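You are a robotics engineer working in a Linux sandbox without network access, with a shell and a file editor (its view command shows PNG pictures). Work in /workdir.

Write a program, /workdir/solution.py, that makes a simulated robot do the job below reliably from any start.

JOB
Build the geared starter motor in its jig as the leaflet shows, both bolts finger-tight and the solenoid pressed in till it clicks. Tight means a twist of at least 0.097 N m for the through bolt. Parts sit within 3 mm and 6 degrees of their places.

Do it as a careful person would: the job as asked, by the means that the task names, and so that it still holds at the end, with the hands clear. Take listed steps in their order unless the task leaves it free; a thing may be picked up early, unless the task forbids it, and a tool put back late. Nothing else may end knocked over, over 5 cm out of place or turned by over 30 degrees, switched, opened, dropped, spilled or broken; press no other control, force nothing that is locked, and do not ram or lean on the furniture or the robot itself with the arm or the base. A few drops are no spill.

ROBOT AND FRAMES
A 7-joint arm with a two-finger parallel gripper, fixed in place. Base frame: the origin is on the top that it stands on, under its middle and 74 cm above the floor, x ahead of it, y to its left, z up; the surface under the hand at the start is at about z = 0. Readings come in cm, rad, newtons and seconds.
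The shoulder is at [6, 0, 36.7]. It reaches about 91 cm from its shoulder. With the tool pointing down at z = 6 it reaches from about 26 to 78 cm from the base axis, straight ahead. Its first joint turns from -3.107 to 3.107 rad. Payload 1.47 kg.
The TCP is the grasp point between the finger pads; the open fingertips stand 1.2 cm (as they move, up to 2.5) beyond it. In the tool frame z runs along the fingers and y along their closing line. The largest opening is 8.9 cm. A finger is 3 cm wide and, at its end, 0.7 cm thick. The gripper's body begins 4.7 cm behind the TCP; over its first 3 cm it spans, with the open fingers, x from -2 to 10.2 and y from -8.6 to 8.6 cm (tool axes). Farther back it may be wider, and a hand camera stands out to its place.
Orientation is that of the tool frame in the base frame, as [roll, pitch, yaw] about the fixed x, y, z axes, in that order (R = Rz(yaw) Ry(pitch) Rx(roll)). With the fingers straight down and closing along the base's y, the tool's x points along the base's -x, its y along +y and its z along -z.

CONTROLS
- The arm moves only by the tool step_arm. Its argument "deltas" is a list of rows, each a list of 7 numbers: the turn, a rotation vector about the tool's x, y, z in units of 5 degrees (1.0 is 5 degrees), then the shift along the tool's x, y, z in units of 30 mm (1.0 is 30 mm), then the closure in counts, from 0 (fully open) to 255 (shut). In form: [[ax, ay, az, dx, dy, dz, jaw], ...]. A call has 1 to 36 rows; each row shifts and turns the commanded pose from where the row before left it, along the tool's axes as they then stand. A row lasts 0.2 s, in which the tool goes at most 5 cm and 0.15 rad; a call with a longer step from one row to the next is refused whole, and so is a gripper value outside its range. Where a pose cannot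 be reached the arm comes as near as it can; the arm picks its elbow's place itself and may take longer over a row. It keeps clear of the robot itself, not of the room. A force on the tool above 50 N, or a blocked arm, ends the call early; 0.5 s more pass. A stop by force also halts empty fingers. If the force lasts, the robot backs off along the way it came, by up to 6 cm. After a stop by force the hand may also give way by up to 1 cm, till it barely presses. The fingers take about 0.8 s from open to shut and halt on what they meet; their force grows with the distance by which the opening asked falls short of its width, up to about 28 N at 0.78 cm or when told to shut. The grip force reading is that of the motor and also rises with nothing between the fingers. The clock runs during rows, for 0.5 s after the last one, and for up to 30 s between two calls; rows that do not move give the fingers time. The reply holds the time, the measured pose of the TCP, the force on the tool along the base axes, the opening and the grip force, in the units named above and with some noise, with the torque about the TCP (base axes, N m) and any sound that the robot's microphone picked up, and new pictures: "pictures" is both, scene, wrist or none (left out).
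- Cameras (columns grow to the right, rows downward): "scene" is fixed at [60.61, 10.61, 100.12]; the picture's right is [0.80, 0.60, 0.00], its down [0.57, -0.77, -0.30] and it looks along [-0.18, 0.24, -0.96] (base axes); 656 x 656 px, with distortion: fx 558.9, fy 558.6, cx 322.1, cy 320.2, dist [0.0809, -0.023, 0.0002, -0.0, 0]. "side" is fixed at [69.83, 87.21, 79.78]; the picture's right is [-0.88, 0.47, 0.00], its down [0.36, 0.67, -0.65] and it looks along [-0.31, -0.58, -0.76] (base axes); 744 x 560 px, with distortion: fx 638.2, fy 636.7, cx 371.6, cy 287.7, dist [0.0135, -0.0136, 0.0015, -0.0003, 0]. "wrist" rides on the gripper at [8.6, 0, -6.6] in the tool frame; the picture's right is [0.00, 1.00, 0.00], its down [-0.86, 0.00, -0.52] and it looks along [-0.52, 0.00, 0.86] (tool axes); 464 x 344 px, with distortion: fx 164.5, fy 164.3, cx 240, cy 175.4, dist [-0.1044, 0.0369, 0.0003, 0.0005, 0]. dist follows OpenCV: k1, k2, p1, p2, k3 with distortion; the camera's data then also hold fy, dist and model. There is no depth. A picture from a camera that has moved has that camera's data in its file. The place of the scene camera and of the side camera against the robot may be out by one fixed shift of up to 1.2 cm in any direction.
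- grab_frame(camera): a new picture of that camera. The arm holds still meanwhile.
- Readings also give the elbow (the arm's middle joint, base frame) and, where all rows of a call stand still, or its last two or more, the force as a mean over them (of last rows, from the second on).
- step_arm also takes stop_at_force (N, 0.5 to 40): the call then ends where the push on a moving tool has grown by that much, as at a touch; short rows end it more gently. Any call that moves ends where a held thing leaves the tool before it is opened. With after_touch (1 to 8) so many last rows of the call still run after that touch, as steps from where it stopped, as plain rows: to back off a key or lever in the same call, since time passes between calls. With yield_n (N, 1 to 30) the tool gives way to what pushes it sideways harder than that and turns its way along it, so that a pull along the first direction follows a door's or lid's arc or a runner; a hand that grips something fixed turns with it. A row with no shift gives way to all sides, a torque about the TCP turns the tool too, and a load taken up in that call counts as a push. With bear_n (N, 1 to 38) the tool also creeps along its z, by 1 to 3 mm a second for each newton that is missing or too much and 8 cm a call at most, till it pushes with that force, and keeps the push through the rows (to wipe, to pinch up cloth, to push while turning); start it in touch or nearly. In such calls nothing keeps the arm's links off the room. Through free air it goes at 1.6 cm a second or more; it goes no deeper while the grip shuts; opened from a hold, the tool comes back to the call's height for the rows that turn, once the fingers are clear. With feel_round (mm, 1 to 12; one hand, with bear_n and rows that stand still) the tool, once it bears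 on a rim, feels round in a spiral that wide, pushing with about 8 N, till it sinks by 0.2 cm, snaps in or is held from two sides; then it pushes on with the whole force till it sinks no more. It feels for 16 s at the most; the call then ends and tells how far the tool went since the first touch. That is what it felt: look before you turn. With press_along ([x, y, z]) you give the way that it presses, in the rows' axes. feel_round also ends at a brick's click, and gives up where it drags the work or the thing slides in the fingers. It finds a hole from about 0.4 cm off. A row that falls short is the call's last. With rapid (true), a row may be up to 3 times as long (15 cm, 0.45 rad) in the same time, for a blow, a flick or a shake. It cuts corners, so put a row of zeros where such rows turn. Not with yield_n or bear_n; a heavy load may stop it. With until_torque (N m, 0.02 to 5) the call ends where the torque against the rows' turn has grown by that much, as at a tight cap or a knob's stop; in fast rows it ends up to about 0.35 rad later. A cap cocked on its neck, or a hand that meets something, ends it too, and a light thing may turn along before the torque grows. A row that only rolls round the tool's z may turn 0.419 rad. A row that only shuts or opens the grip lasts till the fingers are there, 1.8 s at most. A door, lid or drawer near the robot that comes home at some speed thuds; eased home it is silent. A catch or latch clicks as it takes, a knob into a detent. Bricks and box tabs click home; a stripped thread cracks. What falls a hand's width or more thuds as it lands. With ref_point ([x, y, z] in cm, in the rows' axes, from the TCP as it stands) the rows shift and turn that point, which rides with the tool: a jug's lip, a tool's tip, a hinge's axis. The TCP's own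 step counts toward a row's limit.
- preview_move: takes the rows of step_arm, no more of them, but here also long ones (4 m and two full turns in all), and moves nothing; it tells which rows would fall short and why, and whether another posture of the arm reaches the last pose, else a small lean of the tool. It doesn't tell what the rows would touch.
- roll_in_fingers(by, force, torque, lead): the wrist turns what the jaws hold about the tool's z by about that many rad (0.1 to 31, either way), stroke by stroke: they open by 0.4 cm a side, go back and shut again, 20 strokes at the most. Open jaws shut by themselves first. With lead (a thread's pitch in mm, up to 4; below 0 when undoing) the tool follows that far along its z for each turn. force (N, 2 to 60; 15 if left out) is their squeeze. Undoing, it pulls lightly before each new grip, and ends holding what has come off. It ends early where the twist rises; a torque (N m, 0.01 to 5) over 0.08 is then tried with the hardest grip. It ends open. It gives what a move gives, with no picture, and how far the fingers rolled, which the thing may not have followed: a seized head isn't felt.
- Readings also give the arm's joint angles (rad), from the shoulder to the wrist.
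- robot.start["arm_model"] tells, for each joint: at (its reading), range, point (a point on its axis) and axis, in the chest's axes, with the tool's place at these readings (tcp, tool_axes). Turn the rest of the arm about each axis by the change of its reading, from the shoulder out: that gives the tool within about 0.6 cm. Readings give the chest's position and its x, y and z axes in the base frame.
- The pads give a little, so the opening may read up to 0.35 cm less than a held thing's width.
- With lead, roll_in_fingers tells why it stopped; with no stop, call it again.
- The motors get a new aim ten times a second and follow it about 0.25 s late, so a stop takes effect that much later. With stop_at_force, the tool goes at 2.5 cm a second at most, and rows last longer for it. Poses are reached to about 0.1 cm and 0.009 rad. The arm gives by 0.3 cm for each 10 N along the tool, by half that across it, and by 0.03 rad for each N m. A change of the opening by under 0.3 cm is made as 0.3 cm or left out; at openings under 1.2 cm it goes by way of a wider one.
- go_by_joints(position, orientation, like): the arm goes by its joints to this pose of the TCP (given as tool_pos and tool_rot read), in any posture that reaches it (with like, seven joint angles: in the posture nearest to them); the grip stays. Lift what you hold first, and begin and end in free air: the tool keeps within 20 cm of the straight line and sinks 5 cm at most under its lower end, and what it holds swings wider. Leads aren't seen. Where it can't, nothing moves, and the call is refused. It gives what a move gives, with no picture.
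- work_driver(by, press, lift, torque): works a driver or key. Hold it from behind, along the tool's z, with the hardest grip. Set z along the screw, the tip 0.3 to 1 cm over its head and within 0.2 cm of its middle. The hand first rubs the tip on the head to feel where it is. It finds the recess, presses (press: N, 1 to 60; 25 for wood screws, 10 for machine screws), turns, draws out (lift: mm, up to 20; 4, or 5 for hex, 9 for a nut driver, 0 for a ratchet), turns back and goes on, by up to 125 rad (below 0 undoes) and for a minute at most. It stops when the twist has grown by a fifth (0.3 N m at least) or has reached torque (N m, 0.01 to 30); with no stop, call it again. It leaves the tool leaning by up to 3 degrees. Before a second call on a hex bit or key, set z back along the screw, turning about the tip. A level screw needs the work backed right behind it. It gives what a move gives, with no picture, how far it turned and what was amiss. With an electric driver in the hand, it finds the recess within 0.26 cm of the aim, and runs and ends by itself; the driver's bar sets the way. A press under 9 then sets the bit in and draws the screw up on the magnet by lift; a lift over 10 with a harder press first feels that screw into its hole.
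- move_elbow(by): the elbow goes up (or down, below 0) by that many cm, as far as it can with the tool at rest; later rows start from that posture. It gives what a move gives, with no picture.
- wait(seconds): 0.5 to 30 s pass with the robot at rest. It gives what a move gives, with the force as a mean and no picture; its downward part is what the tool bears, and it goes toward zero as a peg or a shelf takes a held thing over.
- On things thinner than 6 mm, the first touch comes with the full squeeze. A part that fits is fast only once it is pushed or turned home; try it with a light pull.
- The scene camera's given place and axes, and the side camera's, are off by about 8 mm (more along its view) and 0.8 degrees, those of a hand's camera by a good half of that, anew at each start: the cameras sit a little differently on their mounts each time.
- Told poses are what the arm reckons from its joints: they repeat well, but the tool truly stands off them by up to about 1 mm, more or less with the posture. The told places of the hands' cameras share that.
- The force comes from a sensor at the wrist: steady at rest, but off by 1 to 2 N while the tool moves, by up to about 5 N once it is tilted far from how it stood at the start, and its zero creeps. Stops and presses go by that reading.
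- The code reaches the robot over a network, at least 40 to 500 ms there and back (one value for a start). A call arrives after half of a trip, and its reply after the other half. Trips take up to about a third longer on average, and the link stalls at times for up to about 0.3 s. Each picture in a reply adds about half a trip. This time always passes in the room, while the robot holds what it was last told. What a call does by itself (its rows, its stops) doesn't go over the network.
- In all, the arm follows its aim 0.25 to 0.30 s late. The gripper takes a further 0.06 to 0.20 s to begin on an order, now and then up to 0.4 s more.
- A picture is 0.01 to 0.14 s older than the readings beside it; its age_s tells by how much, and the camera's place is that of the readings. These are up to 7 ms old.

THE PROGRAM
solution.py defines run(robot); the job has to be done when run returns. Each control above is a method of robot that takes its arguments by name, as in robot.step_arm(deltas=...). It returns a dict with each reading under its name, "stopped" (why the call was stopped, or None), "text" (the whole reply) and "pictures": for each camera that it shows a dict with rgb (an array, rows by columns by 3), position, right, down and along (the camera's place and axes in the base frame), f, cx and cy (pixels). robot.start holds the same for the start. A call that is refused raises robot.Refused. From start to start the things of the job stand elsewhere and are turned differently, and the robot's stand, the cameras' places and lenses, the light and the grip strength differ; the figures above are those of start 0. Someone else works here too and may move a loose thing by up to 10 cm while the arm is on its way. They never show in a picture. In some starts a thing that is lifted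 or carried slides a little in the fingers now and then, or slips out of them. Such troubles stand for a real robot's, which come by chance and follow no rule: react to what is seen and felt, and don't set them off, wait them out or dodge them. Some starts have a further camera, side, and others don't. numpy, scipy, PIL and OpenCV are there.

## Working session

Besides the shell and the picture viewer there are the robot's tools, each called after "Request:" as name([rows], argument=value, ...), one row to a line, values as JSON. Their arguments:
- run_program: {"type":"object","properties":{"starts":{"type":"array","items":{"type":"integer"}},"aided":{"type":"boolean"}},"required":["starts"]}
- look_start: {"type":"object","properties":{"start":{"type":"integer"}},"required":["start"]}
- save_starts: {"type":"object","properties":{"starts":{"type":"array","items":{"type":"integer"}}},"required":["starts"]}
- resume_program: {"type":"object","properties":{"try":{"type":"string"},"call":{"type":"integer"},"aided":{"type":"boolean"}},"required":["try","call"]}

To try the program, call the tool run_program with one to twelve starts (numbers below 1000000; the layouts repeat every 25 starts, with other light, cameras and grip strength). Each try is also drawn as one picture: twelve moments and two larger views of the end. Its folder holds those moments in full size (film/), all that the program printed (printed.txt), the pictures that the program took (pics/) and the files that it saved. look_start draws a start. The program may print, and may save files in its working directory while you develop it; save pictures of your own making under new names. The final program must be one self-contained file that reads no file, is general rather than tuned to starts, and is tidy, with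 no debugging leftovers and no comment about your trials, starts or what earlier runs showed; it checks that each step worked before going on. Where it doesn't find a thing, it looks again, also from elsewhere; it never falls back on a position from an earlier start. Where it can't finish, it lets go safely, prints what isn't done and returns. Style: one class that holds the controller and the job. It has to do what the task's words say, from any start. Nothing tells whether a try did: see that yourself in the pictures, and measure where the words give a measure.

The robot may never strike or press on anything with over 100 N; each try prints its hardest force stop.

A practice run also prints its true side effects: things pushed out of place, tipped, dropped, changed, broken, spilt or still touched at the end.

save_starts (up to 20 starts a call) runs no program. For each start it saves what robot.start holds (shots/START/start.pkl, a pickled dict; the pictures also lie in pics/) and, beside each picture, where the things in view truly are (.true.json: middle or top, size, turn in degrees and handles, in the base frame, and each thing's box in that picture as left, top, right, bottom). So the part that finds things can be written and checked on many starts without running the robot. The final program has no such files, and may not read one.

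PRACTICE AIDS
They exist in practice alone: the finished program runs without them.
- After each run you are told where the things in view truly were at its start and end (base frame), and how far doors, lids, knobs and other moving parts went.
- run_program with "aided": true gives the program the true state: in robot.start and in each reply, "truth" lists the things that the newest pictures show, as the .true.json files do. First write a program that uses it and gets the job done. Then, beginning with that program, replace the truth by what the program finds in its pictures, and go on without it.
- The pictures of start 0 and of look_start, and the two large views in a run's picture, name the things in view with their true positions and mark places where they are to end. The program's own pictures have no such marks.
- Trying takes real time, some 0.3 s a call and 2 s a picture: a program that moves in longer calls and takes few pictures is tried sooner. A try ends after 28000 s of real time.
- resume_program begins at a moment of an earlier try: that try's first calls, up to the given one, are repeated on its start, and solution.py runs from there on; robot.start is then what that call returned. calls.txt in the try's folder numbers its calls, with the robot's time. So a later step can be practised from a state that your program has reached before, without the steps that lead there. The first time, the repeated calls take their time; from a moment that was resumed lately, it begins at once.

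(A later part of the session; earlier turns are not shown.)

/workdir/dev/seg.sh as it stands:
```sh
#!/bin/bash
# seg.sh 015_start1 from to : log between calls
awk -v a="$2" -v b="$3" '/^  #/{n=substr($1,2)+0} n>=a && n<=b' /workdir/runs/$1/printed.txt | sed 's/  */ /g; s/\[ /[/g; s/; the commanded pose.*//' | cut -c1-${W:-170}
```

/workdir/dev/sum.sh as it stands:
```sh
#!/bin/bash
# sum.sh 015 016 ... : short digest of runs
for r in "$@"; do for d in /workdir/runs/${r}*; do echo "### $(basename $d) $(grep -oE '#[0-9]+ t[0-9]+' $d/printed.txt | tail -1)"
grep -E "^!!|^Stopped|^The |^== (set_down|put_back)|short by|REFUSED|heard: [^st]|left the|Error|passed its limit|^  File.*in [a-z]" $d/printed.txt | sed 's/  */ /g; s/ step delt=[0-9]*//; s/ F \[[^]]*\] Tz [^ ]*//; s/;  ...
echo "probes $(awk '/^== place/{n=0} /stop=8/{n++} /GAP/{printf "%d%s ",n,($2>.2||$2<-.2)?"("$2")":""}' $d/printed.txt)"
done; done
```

Request:
run_program(starts=[38,39,40,41,42,43,44,45,46,47,48,49], aided=true)

```text
start 38: the program ran to its end; ended at 1496 s after 441 calls; force stops 0; side effects: loaded caliper leaflet was pushed out of place; picture: runs/025_start38/film.png
truly, at the start (base frame, cm): drive shaft middle [58.8, 34.1, 3.5], turned 175.0 degrees; planet gear middle [47.5, 36.8, 0.5], turned 37.0 degrees; planet gear middle [80.1, 27.1, 0.5], turned -172.0 degrees; planet gear middle [57.6, 42.9, 0.5], turned -80.0 degrees; ring gear middle [82.2, 9.3, 1.2], turned -87.0 degrees; gear shield middle [49.1, 43.4, 0.7], turned 7.0 degrees; armature middle [29.0, 19.7, 7.6], turned -180.0 degrees; field casing middle [68.2, 17.9, 4.1], turned 137.0 degrees; brush plate middle [67.4, 36.4, 0.7], turned -143.0 degrees; end cover middle [79.0, 39.4, 1.6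], turned -92.0 degrees; through bolt middle [19.5, 29.2, 6.3], turned -180.0 degrees; through bolt middle [19.5, 22.8, 6.3], turned -180.0 degrees; solenoid middle [29.0, 35.3, 7.9], turned -180.0 degrees
truly, at the end (base frame, cm): drive shaft middle [46.0, 25.0, 4.5], turned -179.0 degrees; planet gear middle [47.2, 25.7, 7.5], turned -22.0 degrees; planet gear middle [46.1, 23.7, 7.5], turned 68.0 degrees; planet gear middle [44.9, 25.7, 7.5], turned 25.0 degrees; ring gear middle [46.1, 25.1, 7.2], turned -56.0 degrees; gear shield middle [46.1, 25.1, 8.8], turned -7.0 degrees; armature middle [46.1, 25.0, 11.9], turned 165.0 degrees; field casing middle [46.1, 25.1, 10.1], turned 153.0 degrees; brush plate middle [46.0, 25.1, 14.9], turned 179.0 degrees; end cover middle [46.0, 25.0, 16.1], turned -1.0 degrees; through bolt middle [50.0, 25.0, 11.3], turned 104.0 degrees; through bolt middle [42.0, 25.0, 11.3], turned 69.0 degrees; solenoid middle [46.0, 30.6, 8.5], turned 180.0 degrees; leaflet middle [39.6, -2.2, 13.3], turned -169.0 degrees

start 39: the program ran to its end; ended at 924 s after 308 calls; force stops 0; side effects: none; picture: runs/025_start39/film.png
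truly, at the start (base frame, cm): drive shaft middle [34.5, 20.3, 3.5], turned -91.0 degrees; planet gear middle [56.7, 35.9, 0.5], turned 89.0 degrees; planet gear middle [29.9, 30.9, 0.5], turned -80.0 degrees; planet gear middle [49.5, 53.9, 0.5], turned 27.0 degrees; ring gear middle [75.3, 45.2, 1.2], turned 129.0 degrees; gear shield middle [40.7, 45.3, 0.7], turned -21.0 degrees; armature middle [24.0, 24.7, 7.6], turned -180.0 degrees; field casing middle [53.7, 43.2, 4.1], turned 157.0 degrees; brush plate middle [64.0, 48.0, 0.7], turned 37.0 degrees; end cover middle [75.7, 30.4, 1.6], turned 9.0 degrees; through bolt middle [14.5, 34.2, 6.3], turned -180.0 degrees; through bolt middle [14.5, 27.8, 6.3], turned -180.0 degrees; solenoid middle [24.0, 40.3, 7.9], turned -180.0 degrees; leaflet middle [51.2, 3.3, 13.3], turned 175.0 degrees
truly, at the end (base frame, cm): drive shaft middle [41.0, 30.1, 4.5], turned 59.0 degrees; planet gear middle [39.9, 30.8, 7.5], turned 118.0 degrees; planet gear middle [42.2, 30.7, 7.5], turned 127.0 degrees; planet gear middle [41.0, 28.7, 7.5], turned 117.0 degrees; ring gear middle [41.0, 30.1, 7.2], turned 128.0 degrees; gear shield middle [41.1, 30.1, 8.8], turned -37.0 degrees; armature middle [41.0, 30.1, 11.9], turned 167.0 degrees; field casing middle [41.1, 30.1, 10.1], turned 156.0 degrees; brush plate middle [40.9, 30.1, 14.8], turned -1.0 degrees; end cover middle [40.9, 30.0, 16.1], turned -1.0 degrees; through bolt middle [45.0, 30.0, 11.3], turned 71.0 degrees; through bolt middle [37.0, 30.0, 11.3], turned 100.0 degrees; solenoid middle [41.0, 35.6, 8.5], turned -180.0 degrees; leaflet middle [51.2, 3.3, 13.3], turned 175.0 degrees

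start 40: the program ran to its end; ended at 966 s after 308 calls; force stops 0; side effects: none; picture: runs/025_start40/film.png
truly, at the start (base frame, cm): drive shaft middle [34.0, 24.2, 3.5], turned -18.0 degrees; planet gear middle [54.8, 0.5, 0.5], turned 0.0 degrees; planet gear middle [49.9, -23.7, 0.5], turned -75.0 degrees; planet gear middle [80.9, -26.0, 0.5], turned 18.0 degrees; ring gear middle [64.4, -2.2, 1.2], turned -83.0 degrees; gear shield middle [52.4, 10.1, 0.7], turned 149.0 degrees; armature middle [27.4, 0.5, 7.6], turned 135.0 degrees; field casing middle [59.0, -19.2, 4.1], turned -79.0 degrees; brush plate middle [68.8, -29.5, 0.7], turned 39.0 degrees; end cover middle [71.0, -17.7, 1.6], turned -43.0 degrees; through bolt middle [27.4, 13.9, 6.3], turned 135.0 degrees; through bolt middle [22.8, 9.4, 6.3], turned 135.0 degrees; solenoid middle [38.4, 11.5, 7.9], turned 135.0 degrees; leaflet middle [27.0, -31.3, 13.3], turned 150.0 degrees
truly, at the end (base frame, cm): drive shaft middle [43.1, -7.8, 4.5], turned 15.0 degrees; planet gear middle [42.8, -6.5, 7.5], turned 60.0 degrees; planet gear middle [44.5, -8.1, 7.5], turned -58.0 degrees; planet gear middle [42.2, -8.8, 7.5], turned 80.0 degrees; ring gear middle [43.2, -7.8, 7.2], turned -97.0 degrees; gear shield middle [43.2, -7.8, 8.8], turned 120.0 degrees; armature middle [43.2, -7.8, 11.9], turned 120.0 degrees; field casing middle [43.2, -7.8, 10.1], turned -79.0 degrees; brush plate middle [43.2, -7.8, 14.8], turned 44.0 degrees; end cover middle [43.1, -7.8, 16.1], turned -46.0 degrees; through bolt middle [46.0, -10.6, 11.3], turned 25.0 degrees; through bolt middle [40.3, -5.0, 11.3], turned 51.0 degrees; solenoid middle [47.1, -3.8, 8.5], turned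 135.0 degrees; leaflet middle [27.0, -31.3, 13.3], turned 150.0 degrees

start 41: the program ran to its end; ended at 1091 s after 334 calls; force stops 0; side effects: none; picture: runs/025_start41/film.png
truly, at the start (base frame, cm): drive shaft middle [37.9, 15.8, 3.5], turned -153.0 degrees; planet gear middle [34.8, 37.4, 0.5], turned 23.0 degrees; planet gear middle [71.6, 8.8, 0.5], turned 113.0 degrees; planet gear middle [59.5, 44.8, 0.5], turned -8.0 degrees; ring gear middle [50.0, 43.2, 1.2], turned -132.0 degrees; gear shield middle [65.8, 45.9, 0.7], turned -94.0 degrees; armature middle [29.0, 19.7, 7.6], turned -180.0 degrees; field casing middle [60.3, 20.4, 4.1], turned 42.0 degrees; brush plate middle [57.2, 30.1, 0.7], turned 2.0 degrees; end cover middle [77.9, 34.1, 1.6], turned -52.0 degrees; through bolt middle [19.5, 29.2, 6.3], turned -180.0 degrees; through bolt middle [19.5, 22.8, 6.3], turned -180.0 degrees; solenoid middle [29.0, 35.3, 7.9], turned -180.0 degrees; leaflet middle [39.6, -2.0, 13.3], turned -175.0 degrees
truly, at the end (base frame, cm): drive shaft middle [46.0, 25.0, 4.5], turned 59.0 degrees; planet gear middle [44.8, 25.8, 7.5], turned -10.0 degrees; planet gear middle [47.2, 25.7, 7.5], turned 136.0 degrees; planet gear middle [46.0, 23.7, 7.5], turned 82.0 degrees; ring gear middle [46.0, 25.0, 7.2], turned -147.0 degrees; gear shield middle [46.0, 25.0, 8.8], turned -79.0 degrees; armature middle [46.0, 25.0, 11.9], turned 175.0 degrees; field casing middle [46.0, 25.0, 10.1], turned 57.0 degrees; brush plate middle [45.9, 25.0, 14.8], turned 1.0 degrees; end cover middle [46.0, 25.0, 16.1], turned 0.0 degrees; through bolt middle [50.0, 25.0, 11.3], turned 77.0 degrees; through bolt middle [42.0, 25.0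, 11.3], turned 99.0 degrees; solenoid middle [46.0, 30.6, 8.5], turned 179.0 degrees; leaflet middle [39.6, -2.0, 13.3], turned -175.0 degrees

start 42: the program ran to its end; ended at 1121 s after 316 calls; force stops 0; side effects: none; picture: runs/025_start42/film.png
truly, at the start (base frame, cm): drive shaft middle [45.7, -26.3, 3.5], turned 128.0 degrees; planet gear middle [22.1, -39.6, 0.5], turned -95.0 degrees; planet gear middle [28.2, -40.7, 0.5], turned 65.0 degrees; planet gear middle [43.5, -62.4, 0.5], turned 149.0 degrees; ring gear middle [44.9, -34.7, 1.2], turned 167.0 degrees; gear shield middle [21.8, -64.0, 0.7], turned 112.0 degrees; armature middle [19.7, -14.0, 7.6], turned 90.0 degrees; field casing middle [31.3, -63.2, 4.1], turned 135.0 degrees; brush plate middle [23.6, -50.0, 0.7], turned 111.0 degrees; end cover middle [38.7, -45.9, 1.6], turned 4.0 degrees; through bolt middle [29.2, -4.5, 6.3], turned 90.0 degrees; through bolt middle [22.8, -4.5, 6.3], turned 90.0 degrees; solenoid middle [35.3, -14.0, 7.9], turned 90.0 degrees; leaflet middle [-1.2, -34.7, 13.3], turned 75.0 degrees
truly, at the end (base frame, cm): drive shaft middle [25.0, -31.0, 4.5], turned -150.0 degrees; planet gear middle [23.7, -31.0, 7.5], turned -169.0 degrees; planet gear middle [25.7, -29.9, 7.5], turned -145.0 degrees; planet gear middle [25.7, -32.2, 7.5], turned 134.0 degrees; ring gear middle [25.0, -31.1, 7.2], turned -162.0 degrees; gear shield middle [25.0, -31.1, 8.8], turned 97.0 degrees; armature middle [25.0, -31.1, 11.9], turned 75.0 degrees; field casing middle [25.0, -31.1, 10.1], turned 150.0 degrees; brush plate middle [25.0, -31.0, 14.8], turned 90.0 degrees; end cover middle [24.9, -31.0, 16.1], turned 90.0 degrees;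 through bolt middle [25.0, -35.0, 11.3], turned -16.0 degrees; through bolt middle [25.0, -27.0, 11.3], turned -43.0 degrees; solenoid middle [30.6, -31.0, 8.5], turned 89.0 degrees; leaflet middle [-1.2, -34.7, 13.3], turned 75.0 degrees

start 43: the program ran to its end; ended at 1033 s after 321 calls; force stops 0; side effects: none; picture: runs/025_start43/film.png
truly, at the start (base frame, cm): drive shaft middle [46.6, 10.0, 3.5], turned -60.0 degrees; planet gear middle [50.8, -21.5, 0.5], turned -142.0 degrees; planet gear middle [36.6, -1.6, 0.5], turned 9.0 degrees; planet gear middle [62.4, 10.7, 0.5], turned -148.0 degrees; ring gear middle [65.1, -0.2, 1.2], turned -144.0 degrees; gear shield middle [75.1, -6.1, 0.7], turned -82.0 degrees; armature middle [30.9, 4.0, 7.6], turned 135.0 degrees; field casing middle [62.2, -25.5, 4.1], turned -134.0 degrees; brush plate middle [75.3, -20.1, 0.7], turned -170.0 degrees; end cover middle [56.1, -14.4, 1.6], turned -148.0 degrees; through bolt middle [30.9, 17.5, 6.3], turned 135.0 degrees; through bolt middle [26.4, 12.9, 6.3], turned 135.0 degrees; solenoid middle [41.9, 15.1, 7.9], turned 135.0 degrees; scrap tray middle [1.8, 38.5, 1.8], turned 135.0 degrees
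truly, at the end (base frame, cm): drive shaft middle [46.7, -4.3, 4.5], turned 15.0 degrees; planet gear middle [48.0, -4.6, 7.5], turned 172.0 degrees; planet gear middle [46.4, -3.0, 7.5], turned 152.0 degrees; ring gear middle [46.7, -4.3, 7.2], turned -144.0 degrees; gear shield middle [46.7, -4.3, 8.8], turned -7.0 degrees; armature middle [46.7, -4.3, 11.9], turned 135.0 degrees; field casing middle [46.7, -4.3, 10.1], turned -119.0 degrees; brush plate middle [46.8, -4.3, 14.8], turned 135.0 degrees; end cover middle [46.6, -4.3, 16.1], turned -45.0 degrees; through bolt middle [49.5, -7.1, 11.3], turned 36.0 degrees; through bolt middle [43.8, -1.4, 11.3], turned -16.0 degrees; solenoid middle [50.6, -0.3, 8.5], turned 135.0 degrees; leaflet middle [35.0, -25.9, 13.3], turned 139.0 degrees

start 44: the program ran to its end; ended at 924 s after 298 calls; force stops 0; side effects: none; picture: runs/025_start44/film.png
truly, at the start (base frame, cm): drive shaft middle [24.2, 19.5, 3.5], turned 153.0 degrees; planet gear middle [52.3, 8.4, 0.5], turned -114.0 degrees; planet gear middle [57.4, 4.4, 0.5], turned 142.0 degrees; planet gear middle [49.1, -17.0, 0.5], turned 121.0 degrees; ring gear middle [73.2, -10.9, 1.2], turned 25.0 degrees; gear shield middle [56.3, -26.4, 0.7], turned -61.0 degrees; armature middle [30.9, 4.0, 7.6], turned 135.0 degrees; field casing middle [60.2, -8.3, 4.1], turned -19.0 degrees; brush plate middle [80.7, -18.7, 0.7], turned -161.0 degrees; end cover middle [70.9, -25.2, 1.6], turned -131.0 degrees; through bolt middle [30.9, 17.5, 6.3], turned 135.0 degrees; through bolt middle [26.4, 12.9, 6.3], turned 135.0 degrees; solenoid middle [41.9, 15.1, 7.9], turned 135.0 degrees
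truly, at the end (base frame, cm): drive shaft middle [46.7, -4.2, 4.5], turned 16.0 degrees; planet gear middle [46.3, -3.0, 7.5], turned -39.0 degrees; planet gear middle [45.8, -5.2, 7.5], turned -24.0 degrees; planet gear middle [48.1, -4.6, 7.5], turned 171.0 degrees; ring gear middle [46.8, -4.2, 7.2], turned 11.0 degrees; gear shield middle [46.8, -4.3, 8.8], turned -30.0 degrees; armature middle [46.7, -4.2, 11.9], turned 121.0 degrees; field casing middle [46.8, -4.2, 10.1], turned -1.0 degrees; brush plate middle [46.7, -4.2, 14.8], turned 134.0 degrees; end cover middle [46.6, -4.2, 16.1], turned -45.0 degrees; through bolt middle [49.5, -7.1, 11.3], turned 33.0 degrees; through bolt middle [43.8, -1.4, 11.3], turned -8.0 degrees; solenoid middle [50.6, -0.3, 8.5], turned 132.0 degrees; leaflet middle [32.2, -29.5, 13.3], turned 136.0 degrees

start 45: the program ran to its end; ended at 1340 s after 449 calls; force stops 0; side effects: none; picture: runs/025_start45/film.png
truly, at the start (base frame, cm): drive shaft middle [41.4, -18.2, 3.5], turned -38.0 degrees; planet gear middle [34.4, -9.1, 0.5], turned 155.0 degrees; planet gear middle [74.4, -16.7, 0.5], turned -92.0 degrees; planet gear middle [73.6, -7.2, 0.5], turned -87.0 degrees; ring gear middle [60.2, -20.1, 1.2], turned 3.0 degrees; gear shield middle [68.4, -13.8, 0.7], turned 16.0 degrees; armature middle [30.9, -3.0, 7.6], turned 135.0 degrees; field casing middle [72.2, -37.3, 4.1], turned -26.0 degrees; brush plate middle [59.4, 4.6, 0.7], turned -45.0 degrees; end cover middle [78.5, -26.4, 1.6], turned 156.0 degrees; through bolt middle [30.9, 10.4, 6.3], turned 135.0 degrees; through bolt middle [26.4, 5.9, 6.3], turned 135.0 degrees; solenoid middle [41.9, 8.0, 7.9], turned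 135.0 degrees
truly, at the end (base frame, cm): armature middle [46.5, -11.3, 11.9], turned 125.0 degrees; field casing middle [46.6, -11.3, 10.1], turned -11.0 degrees; brush plate middle [46.5, -11.2, 14.9], turned -101.0 degrees; end cover middle [44.5, -12.5, 15.6], turned 146.0 degrees; through bolt middle [38.2, 21.3, 0.5], turned 28.0 degrees; through bolt middle [42.2, -9.7, 11.6], turned 121.0 degrees; solenoid middle [41.9, 8.0, 7.9], turned 135.0 degrees

start 46: the program ran to its end; ended at 1037 s after 325 calls; force stops 0; side effects: none; picture: runs/025_start46/film.png
truly, at the start (base frame, cm): drive shaft middle [31.0, 46.7, 3.5], turned 90.0 degrees; planet gear middle [34.9, 28.3, 0.5], turned -140.0 degrees; planet gear middle [41.0, 47.1, 0.5], turned -148.0 degrees; planet gear middle [52.8, 37.6, 0.5], turned -154.0 degrees; ring gear middle [60.6, 33.9, 1.2], turned -149.0 degrees; gear shield middle [75.6, 5.0, 0.7], turned 147.0 degrees; armature middle [29.0, 19.7, 7.6], turned -180.0 degrees; field casing middle [59.1, 18.6, 4.1], turned -33.0 degrees; brush plate middle [40.0, 39.3, 0.7], turned 158.0 degrees; end cover middle [79.8, 27.1, 1.6], turned 155.0 degrees; through bolt middle [19.5, 29.2, 6.3], turned -180.0 degrees; through bolt middle [19.5, 22.8, 6.3], turned -180.0 degrees; solenoid middle [29.0, 35.3, 7.9], turned -180.0 degrees; leaflet middle [47.1, 1.7, 13.3], turned 178.0 degrees
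truly, at the end (base frame, cm): drive shaft middle [46.0, 25.0, 4.5], turned -58.0 degrees; planet gear middle [44.8, 25.7, 7.5], turned -155.0 degrees; planet gear middle [47.2, 25.7, 7.5], turned 61.0 degrees; planet gear middle [46.1, 23.7, 7.5], turned 26.0 degrees; ring gear middle [46.1, 25.1, 7.2], turned -119.0 degrees; gear shield middle [46.1, 25.1, 8.8], turned -138.0 degrees; armature middle [46.0, 25.0, 11.9], turned 176.0 degrees; field casing middle [46.1, 25.0, 10.1], turned -17.0 degrees; brush plate middle [46.0, 25.0, 14.8], turned 92.0 degrees; end cover middle [45.9, 25.0, 16.1], turned 180.0 degrees; through bolt middle [50.0, 25.0, 11.3], turned 79.0 degrees; through bolt middle [42.0, 25.0, 11.3], turned 105.0 degrees; solenoid middle [46.0, 30.6, 8.5], turned 180.0 degrees; leaflet middle [47.1, 1.7, 13.3], turned 178.0 degrees

start 47: the program ran to its end; ended at 1184 s after 314 calls; force stops 1, the hardest at 50 N; side effects: none; picture: runs/025_start47/film.png
truly, at the start (base frame, cm): drive shaft middle [40.2, 2.5, 3.5], turned 179.0 degrees; planet gear middle [71.5, -7.7, 0.5], turned -36.0 degrees; planet gear middle [61.4, -20.8, 0.5], turned 65.0 degrees; planet gear middle [51.6, -15.1, 0.5], turned 82.0 degrees; ring gear middle [61.4, 8.9, 1.2], turned -44.0 degrees; gear shield middle [78.0, -6.4, 0.7], turned -54.0 degrees; armature middle [30.9, 4.0, 7.6], turned 135.0 degrees; field casing middle [61.1, -34.7, 4.1], turned -136.0 degrees; brush plate middle [72.5, -16.7, 0.7], turned -173.0 degrees; end cover middle [71.7, -30.1, 1.6], turned 128.0 degrees; through bolt middle [30.9, 17.5, 6.3], turned 135.0 degrees; through bolt middle [26.4, 12.9, 6.3], turned 135.0 degrees; solenoid middle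 [41.9, 15.1, 7.9], turned 135.0 degrees; leaflet middle [32.9, -22.0, 13.3], turned 139.0 degrees
truly, at the end (base frame, cm): drive shaft middle [46.7, -4.2, 4.5], turned -104.0 degrees; planet gear middle [45.8, -5.2, 7.5], turned 25.0 degrees; planet gear middle [46.3, -2.9, 7.5], turned 32.0 degrees; planet gear middle [48.0, -4.6, 7.5], turned 113.0 degrees; ring gear middle [46.7, -4.2, 7.2], turned -58.0 degrees; gear shield middle [46.6, -4.2, 8.8], turned -68.0 degrees; armature middle [46.6, -4.2, 11.9], turned 132.0 degrees; field casing middle [46.6, -4.2, 10.1], turned -106.0 degrees; brush plate middle [46.7, -4.3, 14.8], turned 133.0 degrees; end cover middle [46.6, -4.3, 16.1], turned 134.0 degrees; through bolt middle [49.5, -7.1, 11.3], turned 150.0 degrees; through bolt middle [43.8, -1.4, 11.3], turned 42.0 degrees; solenoid middle [50.6, -0.3, 8.5], turned 135.0 degrees; leaflet middle [32.9, -22.0, 13.3], turned 139.0 degrees

start 48: the program ran to its end; ended at 954 s after 302 calls; force stops 0; side effects: none; picture: runs/025_start48/film.png
truly, at the start (base frame, cm): drive shaft middle [42.3, -18.1, 3.5], turned 2.0 degrees; planet gear middle [15.6, -24.0, 0.5], turned -83.0 degrees; planet gear middle [42.5, -44.5, 0.5], turned -47.0 degrees; planet gear middle [16.1, -37.7, 0.5], turned 88.0 degrees; ring gear middle [39.7, -37.0, 1.2], turned -170.0 degrees; gear shield middle [45.3, -64.2, 0.7], turned -17.0 degrees; armature middle [19.7, -14.0, 7.6], turned 90.0 degrees; field casing middle [27.4, -44.0, 4.1], turned -173.0 degrees; brush plate middle [41.3, -51.7, 0.7], turned -154.0 degrees; end cover middle [32.3, -63.3, 1.6], turned -13.0 degrees; through bolt middle [29.2, -4.5, 6.3], turned 90.0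 degrees; through bolt middle [22.8, -4.5, 6.3], turned 90.0 degrees; solenoid middle [35.3, -14.0, 7.9], turned 90.0 degrees; leaflet middle [-3.1, -40.5, 13.3], turned 98.0 degrees
truly, at the end (base frame, cm): drive shaft middle [25.0, -31.0, 4.5], turned -30.0 degrees; planet gear middle [23.7, -31.0, 7.5], turned -83.0 degrees; planet gear middle [25.7, -32.2, 7.5], turned -48.0 degrees; planet gear middle [25.7, -29.9, 7.5], turned -30.0 degrees; ring gear middle [25.0, -31.0, 7.2], turned 145.0 degrees; gear shield middle [25.0, -30.9, 8.8], turned -17.0 degrees; armature middle [25.0, -31.0, 11.9], turned 72.0 degrees; field casing middle [25.0, -30.9, 10.1], turned -176.0 degrees; brush plate middle [25.0, -30.9, 14.8], turned 179.0 degrees; end cover middle [25.0, -31.0, 16.1], turned 90.0 degrees; through bolt middle [25.0, -35.0, 11.3], turned -17.0 degrees; through bolt middle [25.0, -27.0, 11.3], turned 19.0 degrees; solenoid middle [30.6, -31.0, 8.5], turned 90.0 degrees; leaflet middle [-3.1, -40.5, 13.3], turned 98.0 degrees

start 49: the program ran to its end; ended at 932 s after 306 calls; force stops 0; side effects: none; picture: runs/025_start49/film.png
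truly, at the start (base frame, cm): drive shaft middle [59.1, 44.3, 3.5], turned 126.0 degrees; planet gear middle [52.2, 40.5, 0.5], turned -174.0 degrees; planet gear middle [71.0, 25.8, 0.5], turned -77.0 degrees; planet gear middle [65.3, 12.0, 0.5], turned -60.0 degrees; ring gear middle [26.8, 43.7, 1.2], turned 138.0 degrees; gear shield middle [75.5, 43.7, 0.7], turned -54.0 degrees; armature middle [29.0, 19.7, 7.6], turned -180.0 degrees; field casing middle [79.7, 12.9, 4.1], turned -49.0 degrees; brush plate middle [60.2, 29.3, 0.7], turned 165.0 degrees; end cover middle [81.8, 30.4, 1.6], turned 174.0 degrees; through bolt middle [19.5, 29.2, 6.3], turned -180.0 degrees; through bolt middle [19.5, 22.8, 6.3], turned -180.0 degrees; solenoid middle [29.0, 35.3, 7.9], turned -180.0 degrees
truly, at the end (base frame, cm): ring gear middle [46.1, 25.1, 7.2], turned 65.0 degrees; gear shield middle [46.1, 25.1, 8.8], turned -7.0 degrees; armature middle [46.1, 25.0, 11.9], turned 165.0 degrees; field casing middle [46.1, 25.1, 10.1], turned -19.0 degrees; brush plate middle [46.0, 25.0, 14.9], turned 179.0 degrees; end cover middle [46.0, 25.0, 16.1], turned 179.0 degrees; through bolt middle [50.0, 25.0, 11.3], turned 38.0 degrees; through bolt middle [42.0, 25.0, 11.3], turned 111.0 degrees; solenoid middle [46.0, 30.6, 8.5], turned 179.0 degrees; leaflet middle [42.9, -3.2, 13.3], turned 173.0 degrees
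```

```bash
cd /workdir && N=30 dev/sum.sh 025 | cut -c1-150 | head -130
```

```text
### 025_start38 #441 t1495
pick 26 : no drive shaft is seen where the hand gets at it
INSPECT 35 False [53. 28. 1.] (array([-12.7, -9.1, 3.5]), 0)
INSPECT 45 at [-12.7 -9.2 3.5] tilt 0 err [0. 0. -0.] 0
pick 47 : no drive shaft is seen where the hand gets at it
INSPECT 56 False [53. 25. 1.] (array([-12.7, -9.1, 3.5]), 0)
INSPECT 66 at [-12.7 -9.1 3.5] tilt 0 err [0. -0. -0.] 0
pick 68 : no drive shaft is seen where the hand gets at it
INSPECT 77 False [53. 25. 1.] (array([-12.7, -9.1, 3.5]), 0)
INSPECT 88 at [-12.8 -9.1 3.5] tilt 0 err [0. -0.1 -0.] 0
 #134 t380.2 p [50.82, 33.51, 12.47] w 0.0 19.9 e 58 heard: thud hardest press of base, trunk or arm so far: 62 N stops so far: 9 stopped in row 7: LE
INSPECT 147 at [-7.8 -12.3 0.4] tilt 0 err [0.1 -0. -0.] 0
SLID armature call 223 [0.08 -0.09 -0.05] tilt 2 0
TILTED 310
SHANK 315 0.0
place 315 : the through bolt 2 does not sit in its place
INSPECT 323 True [-5. -1. 12.] (array([-3.8, -0.5, 12.3]), 6)
INSPECT 375 True [-4. 0. 11.] (array([-3.9, -0. , 11.3]), 0)
SLID solenoid call 419 [0.2 -0.14 -0.] tilt 0 0
The starter motor is built.
probes 4 1 1 1 1 1 1 2 1 1 2(0.31) 3 
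### 025_start39 #308 t924
TILTED 191
place 194 : the through bolt 1 does not sit in its place
INSPECT 201 at [4.5 -0.8 11.3] tilt 5 err [-0. 0.1 -0.] 5
The starter motor is built.
probes 1 1 1 1 1 1 1 2 1 1 1(0.41) 2(0.27) 3 
### 025_start40 #308 t965
pick 74 : the planet gear 3 is not between the fingers
INSPECT 82 False [-40. -14. 1.] (array([-40. , -20.3, 0.5]), 0)
INSPECT 94 at [-39.9 -20.3 0.5] tilt 0 err [-0. -0. 0.] 0
SLID planet gear 3 call 106 [-0.19 -0.03 0.07] tilt 2 0
TILTED 236
The starter motor is built.
probes 1 1 1 1 1 1 1 2 1 1 2(0.3) 1 
### 025_start41 #334 t1091
pick 26 : no drive shaft is seen where the hand gets at it
INSPECT 38 at [13.4 13.6 3.5] tilt 179 err [-5.4 -4.4 -0.] 0
GRASP 38 lean -35 w 4.3 in False 146
== set_down drive shaft 47
INSPECT 61 at [32.3 -18.1 1.8] tilt 76 err [-0. -0. 0.1] 75
GRASP 61 lean 31 w 4.3 in True -45
SLID armature call 164 [0.1 -0.03 0.33] tilt 1 0
SLID armature call 167 [0.05 0.01 0.38] tilt 0 0
SLID armature call 176 [0.01 -0.08 0.39] tilt 1 0
SLID end cover call 222 [0.03 0.09 0.09] tilt 11 0
TILTED 241
The starter motor is built.
probes 1(1.39) 1 1 1 1 1 5(0.41) 2 1 1 2(0.26) 1 
### 025_start42 #316 t1121
TILTED 188
SHANK 194 0.0
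place 194 : the through bolt 1 does not sit in its place
INSPECT 201 True [5. 0. 12.] (array([4.4, 0.1, 12.3]), 5)
The starter motor is built.
probes 1 1 1 1 1 1 1 2 1 1 2(0.3) 1 
### 025_start43 #321 t1033
 #113 t246.8 p [75.07, -6.11, 8.28] w 0.0 23.0 e 44 stopped in row 6: LEFT
pick 113 : the gear shield did not come up
INSPECT 121 at [-21.5 -18.5 0.7] tilt 0 err [-0. 0. 0.] 0
SLID brush plate call 177 [-0.07 -0.02 0.46] tilt 0 0
TILTED 210
place 213 : the through bolt 1 does not sit in its place
INSPECT 220 at [4.4 0.2 11.9] tilt 8 err [0. 0. -0.] 8
The starter motor is built.
probes 2 1 1 1 1 1 1 2 1 1(-0.23) 1(0.31) 2(0.27) 1 
### 025_start44 #298 t924
pick 89 : the field casing is no longer where it stood
INSPECT 100 at [-13.3 3.3 4.1] tilt 0 err [0. 0.1 0.] 0
SLID armature call 140 [0.08 0.08 -0.12] tilt 2 0
TILTED 225
The starter motor is built.
probes 1 1 1 1 1 1 1 2 1 1 2(0.32) 1 
### 025_start45 #449 t1340
SLID armature call 127 [0.02 0.03 -0.03] tilt 2 0
place 194 : the through bolt 1 does not sit in its place
INSPECT 201 True [4. 0. 12.] (array([4.2, 0.2, 11.9]), 4)
TILTED 214
place 217 : the through bolt 2 does not sit in its place
INSPECT 224 False [-5. -0. 12.] (array([4.1, 2.2, 11.4]), 23)
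INSPECT 236 at [-16.1 6.3 0.5] tilt 88 err [0. 0.1 0.1] 88
GRASP 236 lean -32 w 0.6 in True 56
place 257 : the through bolt 2 does not sit in its place
INSPECT 264 False [-4. -0. 15.] (array([4.3, 2. , 11.5]), 21)
INSPECT 270 False [-4. 0. 12.] (array([4.3, 2. , 11.5]), 21)
INSPECT 283 at [-20.3 15.3 0.5] tilt 88 err [-0.1 0. 0.1] 88
plan_grasp 283 : the hand cannot get at the through bolt 2
pick 283 : no through bolt 2 is seen where the hand gets at it
INSPECT 292 at [-20.3 15.3 0.5] tilt 88 err [-0.1 0. 0.1] 88
GRASP 292 lean -23 w 1.15 in False 0
== set_down through bolt 2 301
INSPECT 315 at [33.8 -12.5 0.5] tilt 87 err [-0. 0. 0.1] 88
GRASP 318 lean -31 w 0.6 in True 56
place 337 : the through bolt 2 does not sit in its place
INSPECT 344 False [-4. -0. 15.] (array([4.3, 2. , 11.4]), 21)
INSPECT 350 False [-4. -0. 12.] (array([4.3, 2. , 11.4]), 21)
INSPECT 363 at [-21. 17.6 0.5] tilt 88 err [-0.1 0.1 0.] 88
GRASP 363 lean -23 w 1.15 in False 0
== set_down through bolt 2 371
INSPECT 385 at [33. -12.4 0.5] tilt 88 err [0. -0. 0.] 88
GRASP 387 lean -31 w 0.6 in True 56
place 406 : the through bolt 2 does not sit in its place
INSPECT 413 False [-4. -0. 15.] (array([4.3, 2. , 11.6]), 20)
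INSPECT 419 False [-4. -0. 12.] (array([4.3, 2. , 11.6]), 20)
probes 1 1 1 1 1 1 1 2 1 1 2(0.28) 2(3.42) 2(3.44) 2(3.48) 
### 025_start46 #325 t1036
pick 26 : no drive shaft is seen where the hand gets at it
INSPECT 38 at [20.1 -22.9 1.8] tilt 75 err [0. 0. 0.1] 75
GRASP 38 lean -30 w 4.3 in True 45
INSPECT 129 False [3. -2. 7.] (array([-29.6, 20.1, 0.7]), 0)
INSPECT 137 at [-29.6 20.1 0.7] tilt 0 err [-0. -0.1 0.] 0
TILTED 247
The starter motor is built.
probes 1(1.39) 1 1 1 1 1 1 2 1 1 2(0.28) 4 
### 025_start47 #314 t1183
pick 105 : the gear shield is not between the fingers
INSPECT 113 at [-28.3 -17.4 0.7] tilt 0 err [0.2 -0. 0.] 0
 #223 t556.6 stop=8 p [49.3, -6.89, 20.07] w 1.44 27.4 e 66 stops so far: 1, the hardest at 50 N stopped in row 5: the force on the tool passed its li
TILTED 223
SHANK 230 0.0
place 230 : the through bolt 2 does not sit in its place
INSPECT 237 True [-5. 0. 12.] (array([-4. , -0.4, 12.2]), 5)
The starter motor is built.
probes 1 1 1 1 1 1 1 2 1 1 2(0.24) 3 
### 025_start48 #302 t953
TILTED 188
place 191 : the through bolt 1 does not sit in its place
INSPECT 199 at [3.9 -0.8 12.] tilt 16 err [0. -0. -0.] 16
The starter motor is built.
probes 1 1 1 1 1 1 1 2 1 1 1(0.3) 2(0.26) 1 
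```

```bash
cd /workdir; for s in 38 41 46; do echo "--- $s"; grep -m1 "^LOOSE" runs/025_start$s/printed.txt | grep -o "('drive shaft[^)]*)"; W=260 dev/seg.sh 025_start$s 22 29 | cut -c1-220| grep -v "fit jig"; done; cd dev; export OMP_NUM_THREADS=1 OPENBLAS_NUM_THREADS=1 && Z=1.15 C=3 O=0 python show.py 025_start38 26 47 025_start41 26 38 025_start46 26 024_start37 27 2>&1 | tail -3
```

```text
--- 38
('drive shaft', 58.9, 34.0, 0.0, 0.0, 0.0, 54.4, 0.73)
 #22 t48.4 step delt=1 pict=wrist p [48.49, 28.32, 12.98] F [0.3, -0.2, 0.3] Tz 0.0 w 8.89 0.1 e 60
 #23 t51.1 step delt=7 p [48.34, 34.32, 22.04] F [0.1, -0.3, 0.6] Tz 0.0 w 8.89 0.1 e 62
 #24 t52.2 step delt=1 pict=wrist p [48.34, 34.31, 22.01] F [0.1, -0.3, 0.6] Tz 0.0 w 8.89 0.0 e 62
CAL mount [-0.656 0.278 0.355] [0.003 -0.001 0.005] jig [46.05 25.01 0. 0. 0. 179.79] err 0.226
LOOSE + [('armature', 29.1, 19.8, 2.7, 0.0, 0.0, 179.8, 0.9), ('solenoid', 29.1, 35.4, 4.1, 0.0, 0.0, 179.8, 0.9), ('through bolt', 19.6, 22.9, 0.0, 0.0, 0.0, 179.8, 0.9), ('through bolt', 19.6, 29.3, 0.0, 0.0, 0.0, 179.
== pick drive shaft after call 24
 grasp 24 u lean 0 w 4.3 in True 0
 #25 t55.9 step delt=8 p [58.9, 34.02, 12.11] F [-0.4, -0.6, 0.3] Tz 0.0 w 5.88 0.0 e 53
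 #26 t57.0 step delt=1 pict=wrist p [58.9, 34.03, 12.15] F [-0.1, -0.6, 0.5] Tz 0.0 w 5.88 0.1 e 53
 fit drive shaft 0.60 [58.87 34.01 -0. 0. 0. 174.06] d [-0.02 -0.06 -0. ] truth [58.8, 34.1, 3.5] foot 0.0 yaw 175.0 tilt 0
 fit drive shaft 0.58 [58.87 34.01 -0. 0. 0. 54. ] d [-0.02 0.01 -0. ] truth [58.8, 34.1, 3.5] foot 0.0 yaw 175.0 tilt 0
!! TROUBLE in pick 26 : no drive shaft is seen where the hand gets at it
Trying again, as no drive shaft is seen where the hand gets at it.
== recover after call 26
 #27 t61.2 step delt=9 p [58.92, 33.96, 20.08] F [-0.2, 0.1, 0.0] Tz 0.0 w 5.88 0.1 e 56
== search drive shaft after call 27
 #28 t65.4 step delt=16 p [26.43, 12.6, 38.0] F [0.3, -0.3, 0.3] Tz -0.01 w 5.88 0.1 e 59
 #29 grab_frame {'camera': 'scene'}
--- 41
('drive shaft', 37.9, 15.8, 0.0, 0.0, 0.0, -153.5, 0.7)
 #22 t46.2 step delt=1 pict=wrist p [44.99, 28.92, 12.94] F [0.4, 0.0, -0.2] Tz -0.01 w 8.88 0.0 e 62
 #23 t48.7 step delt=7 p [44.55, 34.82, 21.97] F [0.2, -0.3, 0.1] Tz -0.01 w 8.88 0.0 e 63
 #24 t49.7 step delt=1 pict=wrist p [44.55, 34.82, 21.98] F [0.3, -0.3, -0.2] Tz -0.01 w 8.88 0.1 e 63
CAL mount [0.397 -0.098 0.474] [-0.003 0.004 0.005] jig [45.96 25. 0. 0. 0. -179.97] err 0.195
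LOOSE + [('armature', 29.0, 19.7, 2.7, 0.0, 0.0, -180.0, 0.9), ('solenoid', 29.0, 35.3, 4.1, 0.0, 0.0, -180.0, 0.9), ('through bolt', 19.5, 22.8, 0.0, 0.0, 0.0, -180.0, 0.9), ('through bolt', 19.5, 29.2, 0.0, 0.0, 0.0, -
== pick drive shaft after call 24
 grasp 24 u lean 0 w 4.3 in True 0
 #25 t53.7 step delt=10 p [37.86, 15.78, 12.14] F [0.1, 0.4, -0.1] Tz -0.01 w 5.88 0.1 e 65
 #26 t54.7 step delt=1 pict=wrist p [37.87, 15.81, 12.14] F [0.1, 0.2, -0.2] Tz -0.01 w 5.88 0.0 e 65
 fit drive shaft 0.14 [37.56 15.6 0. 0. 0. -73.42] d [0.03 -0.06 0. ] truth [37.9, 15.8, 3.5] foot 0.0 yaw -153.0 tilt 0
!! TROUBLE in pick 26 : no drive shaft is seen where the hand gets at it
Trying again, as no drive shaft is seen where the hand gets at it.
== recover after call 26
 #27 t58.2 step delt=9 p [37.83, 15.74, 20.05] F [0.3, 0.0, -0.1] Tz -0.01 w 5.88 0.0 e 66
== search drive shaft after call 27
 #28 t62.5 step delt=17 p [26.31, 12.7, 37.96] F [-0.1, -0.1, -0.2] Tz -0.01 w 5.88 0.1 e 56
 #29 t64.1 move by=30 p [26.31, 12.73, 37.99] F [0.6, 0.1, -0.3] Tz -0.01 w 5.88 0.0 e 60 out of reach, approached as far as the arm can: row 1
--- 46
('drive shaft', 31.1, 46.6, 0.0, 0.0, 0.0, -149.9, 0.8)
 #22 t48.7 step delt=1 pict=wrist p [45.56, 25.38, 13.04] F [0.3, -0.2, 0.0] Tz 0.01 w 8.87 0.0 e 62
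 #23 t51.0 step delt=6 p [45.6, 31.35, 22.1] F [0.1, -0.2, 0.2] Tz 0.01 w 8.87 0.1 e 63
 #24 t51.9 step delt=1 pict=wrist p [45.59, 31.33, 22.06] F [0.2, 0.0, 0.1] Tz 0.01 w 8.87 0.1 e 63
CAL mount [0.344 0.228 -0.554] [-0.003 -0.005 -0.004] jig [45.98 25.01 0. 0. 0. -179.92] err 0.19
LOOSE + [('armature', 29.0, 19.7, 2.7, 0.0, 0.0, -179.9, 0.9), ('solenoid', 29.0, 35.3, 4.1, 0.0, 0.0, -179.9, 0.9), ('through bolt', 19.5, 22.8, 0.0, 0.0, 0.0, -179.9, 0.9), ('through bolt', 19.5, 29.2, 0.0, 0.0, 0.0, -
== pick drive shaft after call 24
 grasp 24 u lean 0 w 4.3 in True 0
 #25 t56.4 step delt=10 p [31.05, 46.58, 12.23] F [0.1, 0.0, 0.0] Tz 0.01 w 5.87 0.1 e 59
 #26 t57.3 step delt=1 pict=wrist p [31.08, 46.58, 12.25] F [0.3, -0.1, 0.0] Tz 0.01 w 5.87 0.0 e 59
 fit drive shaft 0.23 [30.33 47.18 0. 0. 0. -156.06] d [0.08 0.09 0. ] truth [25.8, 47.9, 1.7] foot -1.7 yaw 81.0 tilt 75
 fit drive shaft 0.28 [28.53 46.86 0. 0. 0. 47.79] d [0.03 0. 0. ] truth [25.8, 47.9, 1.7] foot -1.7 yaw 81.0 tilt 75
!! TROUBLE in pick 26 : no drive shaft is seen where the hand gets at it
Trying again, as no drive shaft is seen where the hand gets at it.
== recover after call 26
 #27 t61.0 step delt=9 p [31.15, 46.58, 19.97] F [0.4, -0.1, 0.1] Tz 0.0 w 5.87 0.0 e 62
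== search drive shaft after call 27
 #28 t65.1 step delt=16 p [26.4, 12.72, 38.06] F [0.2, 0.0, -0.1] Tz 0.0 w 5.87 0.2 e 57
 #29 t66.5 move by=30 p [26.39, 12.72, 38.06] F [0.2, 0.0, 0.2] Tz 0.0 w 5.87 0.1 e 59 out of reach, approached as far as the arm can: row 1
```

View /workdir/dev/a.png

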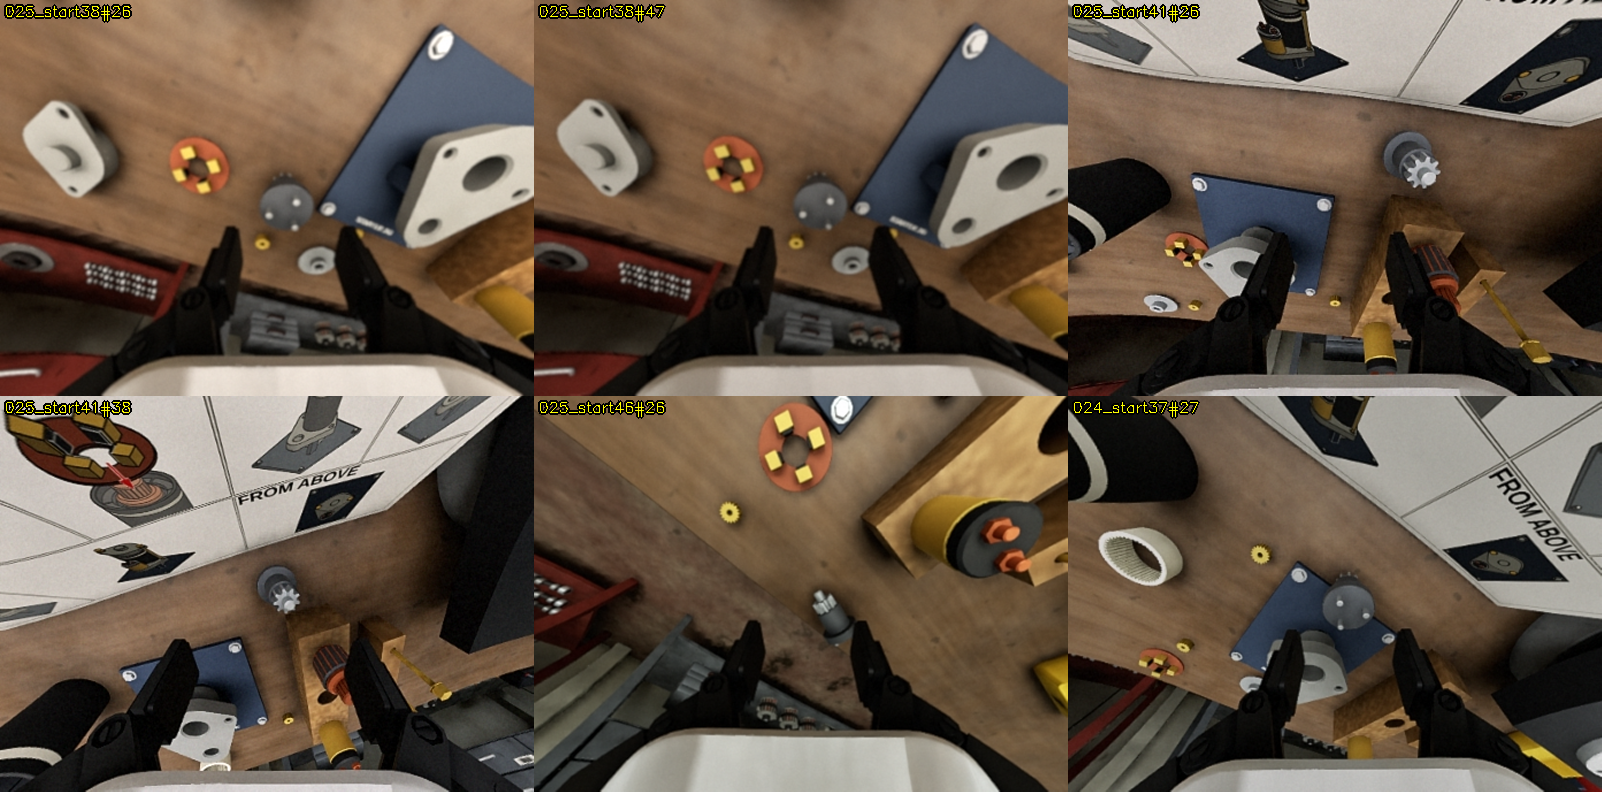

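```bash
cd /workdir && W=330 dev/seg.sh 025_start38 29 62 | cut -c1-330| grep -v "fit \|grasp\|LOOSE" | sed 's/ Tz [-0-9.]*//; s/hardest press of base, trunk or arm so far/PRESS/' | cut -c1-250
```

```text
 #29 grab_frame {'camera': 'scene'}
 #30 grab_frame {'camera': 'side'}
 #31 t74.9 step delt=15 p [13.97, -19.15, 27.2] F [0.0, 0.0, 0.7] w 8.89 0.1 e 42
 #32 t76.4 move by=30 p [14.07, -19.14, 27.27] F [0.3, 0.0, 0.2] w 8.89 0.0 e 54 out of reach, approached as far as the arm can: row 1
 #33 t79.3 step delt=15 p [10.54, -19.94, 26.32] F [0.3, 0.1, 0.5] w 8.89 0.0 e 39 the forearm leant on something, up to 51 N PRESS: 49 N stops so far: 1 stopped in row 3: the arm was blocked (forearm on something outside)
 #34 t81.7 step delt=12 p [10.17, -20.08, 26.39] F [-0.1, 0.2, -0.1] w 8.89 0.1 e 39 the forearm leant on something, up to 44 N PRESS: 49 N stops so far: 2 stopped in row 2: the arm was blocked (forearm on something outside)
 #35 t83.5 step delt=14 p [9.83, -20.17, 26.45] F [0.2, 0.1, -0.1] w 8.89 0.0 e 37 the forearm leant on something, up to 61 N PRESS: 61 N stops so far: 3 stopped in row 3: the arm was blocked (forearm on something outside)
!! INSPECT 35 False [53. 28. 1.] (array([-12.7, -9.1, 3.5]), 0)
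 #36 t88.0 step delt=15 p [31.17, -23.24, 26.42] F [0.0, 0.1, -0.1] w 8.89 0.0 e 43 PRESS: 61 N stops so far: 3
 #37 t90.2 move by=30 p [31.13, -23.12, 26.43] F [-0.3, -0.2, 0.0] w 8.89 0.0 e 65 out of reach, approached as far as the arm can: row 1 PRESS: 61 N stops so far: 3
 #38 t94.3 step delt=16 p [54.7, -3.46, 30.22] F [0.1, -0.1, 0.6] w 8.89 0.0 e 65 PRESS: 61 N stops so far: 3
 #39 t99.0 step delt=19 p [58.92, 33.39, 11.05] F [0.2, 0.0, 0.2] w 8.89 0.0 e 53 PRESS: 61 N stops so far: 3
 #40 t100.0 step delt=1 pict=wrist p [58.94, 33.34, 11.08] F [-0.1, 0.1, 0.1] w 8.89 0.0 e 53 PRESS: 61 N stops so far: 3
 #41 t104.9 step delt=19 p [58.98, 33.27, 11.13] F [-0.2, 0.1, 0.1] w 8.89 0.1 e 52 PRESS: 61 N stops so far: 3
 #42 t106.0 step delt=1 pict=wrist p [58.98, 33.26, 11.14] F [-0.2, 0.0, 0.1] w 8.89 0.0 e 52 PRESS: 61 N stops so far: 3
 #43 t110.9 step delt=19 p [58.92, 33.27, 11.01] F [0.1, -0.1, 0.4] w 8.89 0.0 e 49 PRESS: 61 N stops so far: 3
 #44 t112.4 move by=30 p [58.93, 33.38, 11.04] F [-0.3, 0.3, 0.3] w 8.89 0.1 e 53 out of reach, approached as far as the arm can: row 1 PRESS: 61 N stops so far: 3
 #45 t113.5 step delt=1 pict=wrist p [58.96, 33.36, 11.03] F [-0.2, 0.1, 0.4] w 8.89 0.0 e 53 PRESS: 61 N stops so far: 3
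!! INSPECT 45 at [-12.7 -9.2 3.5] tilt 0 err [0. 0. -0.] 0
== pick drive shaft after call 45
 #46 t129.1 step delt=6 p [58.82, 34.09, 12.2] F [0.0, -0.2, 0.2] w 5.88 0.1 e 53 PRESS: 61 N stops so far: 3
 #47 t130.2 step delt=1 pict=wrist p [58.82, 34.1, 12.19] F [0.0, -0.2, 0.2] w 5.88 0.1 e 53 PRESS: 61 N stops so far: 3
!! TROUBLE in pick 47 : no drive shaft is seen where the hand gets at it
Trying again, as no drive shaft is seen where the hand gets at it.
== recover after call 47
 #48 t134.4 step delt=9 p [58.86, 34.14, 19.98] F [-0.2, -0.2, 0.3] w 5.88 0.1 e 56 PRESS: 61 N stops so far: 3
== search drive shaft after call 48
 #49 t138.5 step delt=16 p [26.42, 12.67, 38.09] F [0.0, 0.3, 0.2] w 5.88 0.0 e 59 PRESS: 61 N stops so far: 3
 #50 grab_frame {'camera': 'scene'}
 #51 grab_frame {'camera': 'side'}
 #52 t148.3 step delt=16 p [11.82, -19.51, 27.42] F [-0.1, -0.2, 0.0] w 8.89 0.1 e 43 PRESS: 61 N stops so far: 3
 #53 t149.7 move by=30 p [11.86, -19.58, 27.44] F [0.0, -0.1, 0.2] w 8.89 0.0 e 52 out of reach, approached as far as the arm can: row 1 PRESS: 61 N stops so far: 3
 #54 t151.8 step delt=16 p [8.98, -19.92, 26.59] F [0.1, 0.4, 0.1] w 8.89 0.1 e 37 the forearm leant on something, up to 35 N PRESS: 61 N stops so far: 4 stopped in row 3: the arm was blocked (forearm on something outside)
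 #55 t153.3 step delt=13 p [8.82, -19.91, 26.58] F [0.0, -0.2, 0.1] w 8.89 0.0 e 37 the forearm leant on something, up to 42 N PRESS: 61 N stops so far: 5 stopped in row 2: the arm was blocked (forearm on something outside)
 #56 t155.1 step delt=14 p [8.79, -19.89, 26.57] F [0.0, -0.3, 0.2] w 8.89 0.0 e 33 the upper arm leant on something, up to 30 N PRESS: 61 N stops so far: 6 stopped in row 2: the arm was blocked (upper arm on something outside)
!! INSPECT 56 False [53. 25. 1.] (array([-12.7, -9.1, 3.5]), 0)
 #57 t159.9 step delt=16 p [31.18, -23.58, 26.65] F [-0.3, -0.3, 0.4] w 8.89 0.0 e 41 PRESS: 61 N stops so far: 6
 #58 t162.1 move by=30 p [31.18, -23.53, 26.66] F [-0.3, 0.4, 0.1] w 8.89 0.0 e 66 out of reach, approached as far as the arm can: row 1 PRESS: 61 N stops so far: 6
 #59 t166.0 step delt=15 p [54.85, -3.46, 30.26] F [0.0, 0.1, 0.5] w 8.89 0.1 e 65 PRESS: 61 N stops so far: 6
 #60 t170.7 step delt=19 p [58.95, 33.42, 11.12] F [-0.4, -0.2, 0.3] w 8.89 0.1 e 53 PRESS: 61 N stops so far: 6
 #61 t171.7 step delt=1 pict=wrist p [58.96, 33.38, 11.14] F [-0.3, -0.2, 0.2] w 8.89 0.1 e 53 PRESS: 61 N stops so far: 6
 #62 t176.6 step delt=19 p [59.03, 33.37, 11.06] F [-0.3, 0.1, 0.3] w 8.89 0.1 e 52 PRESS: 61 N stops so far: 6
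```

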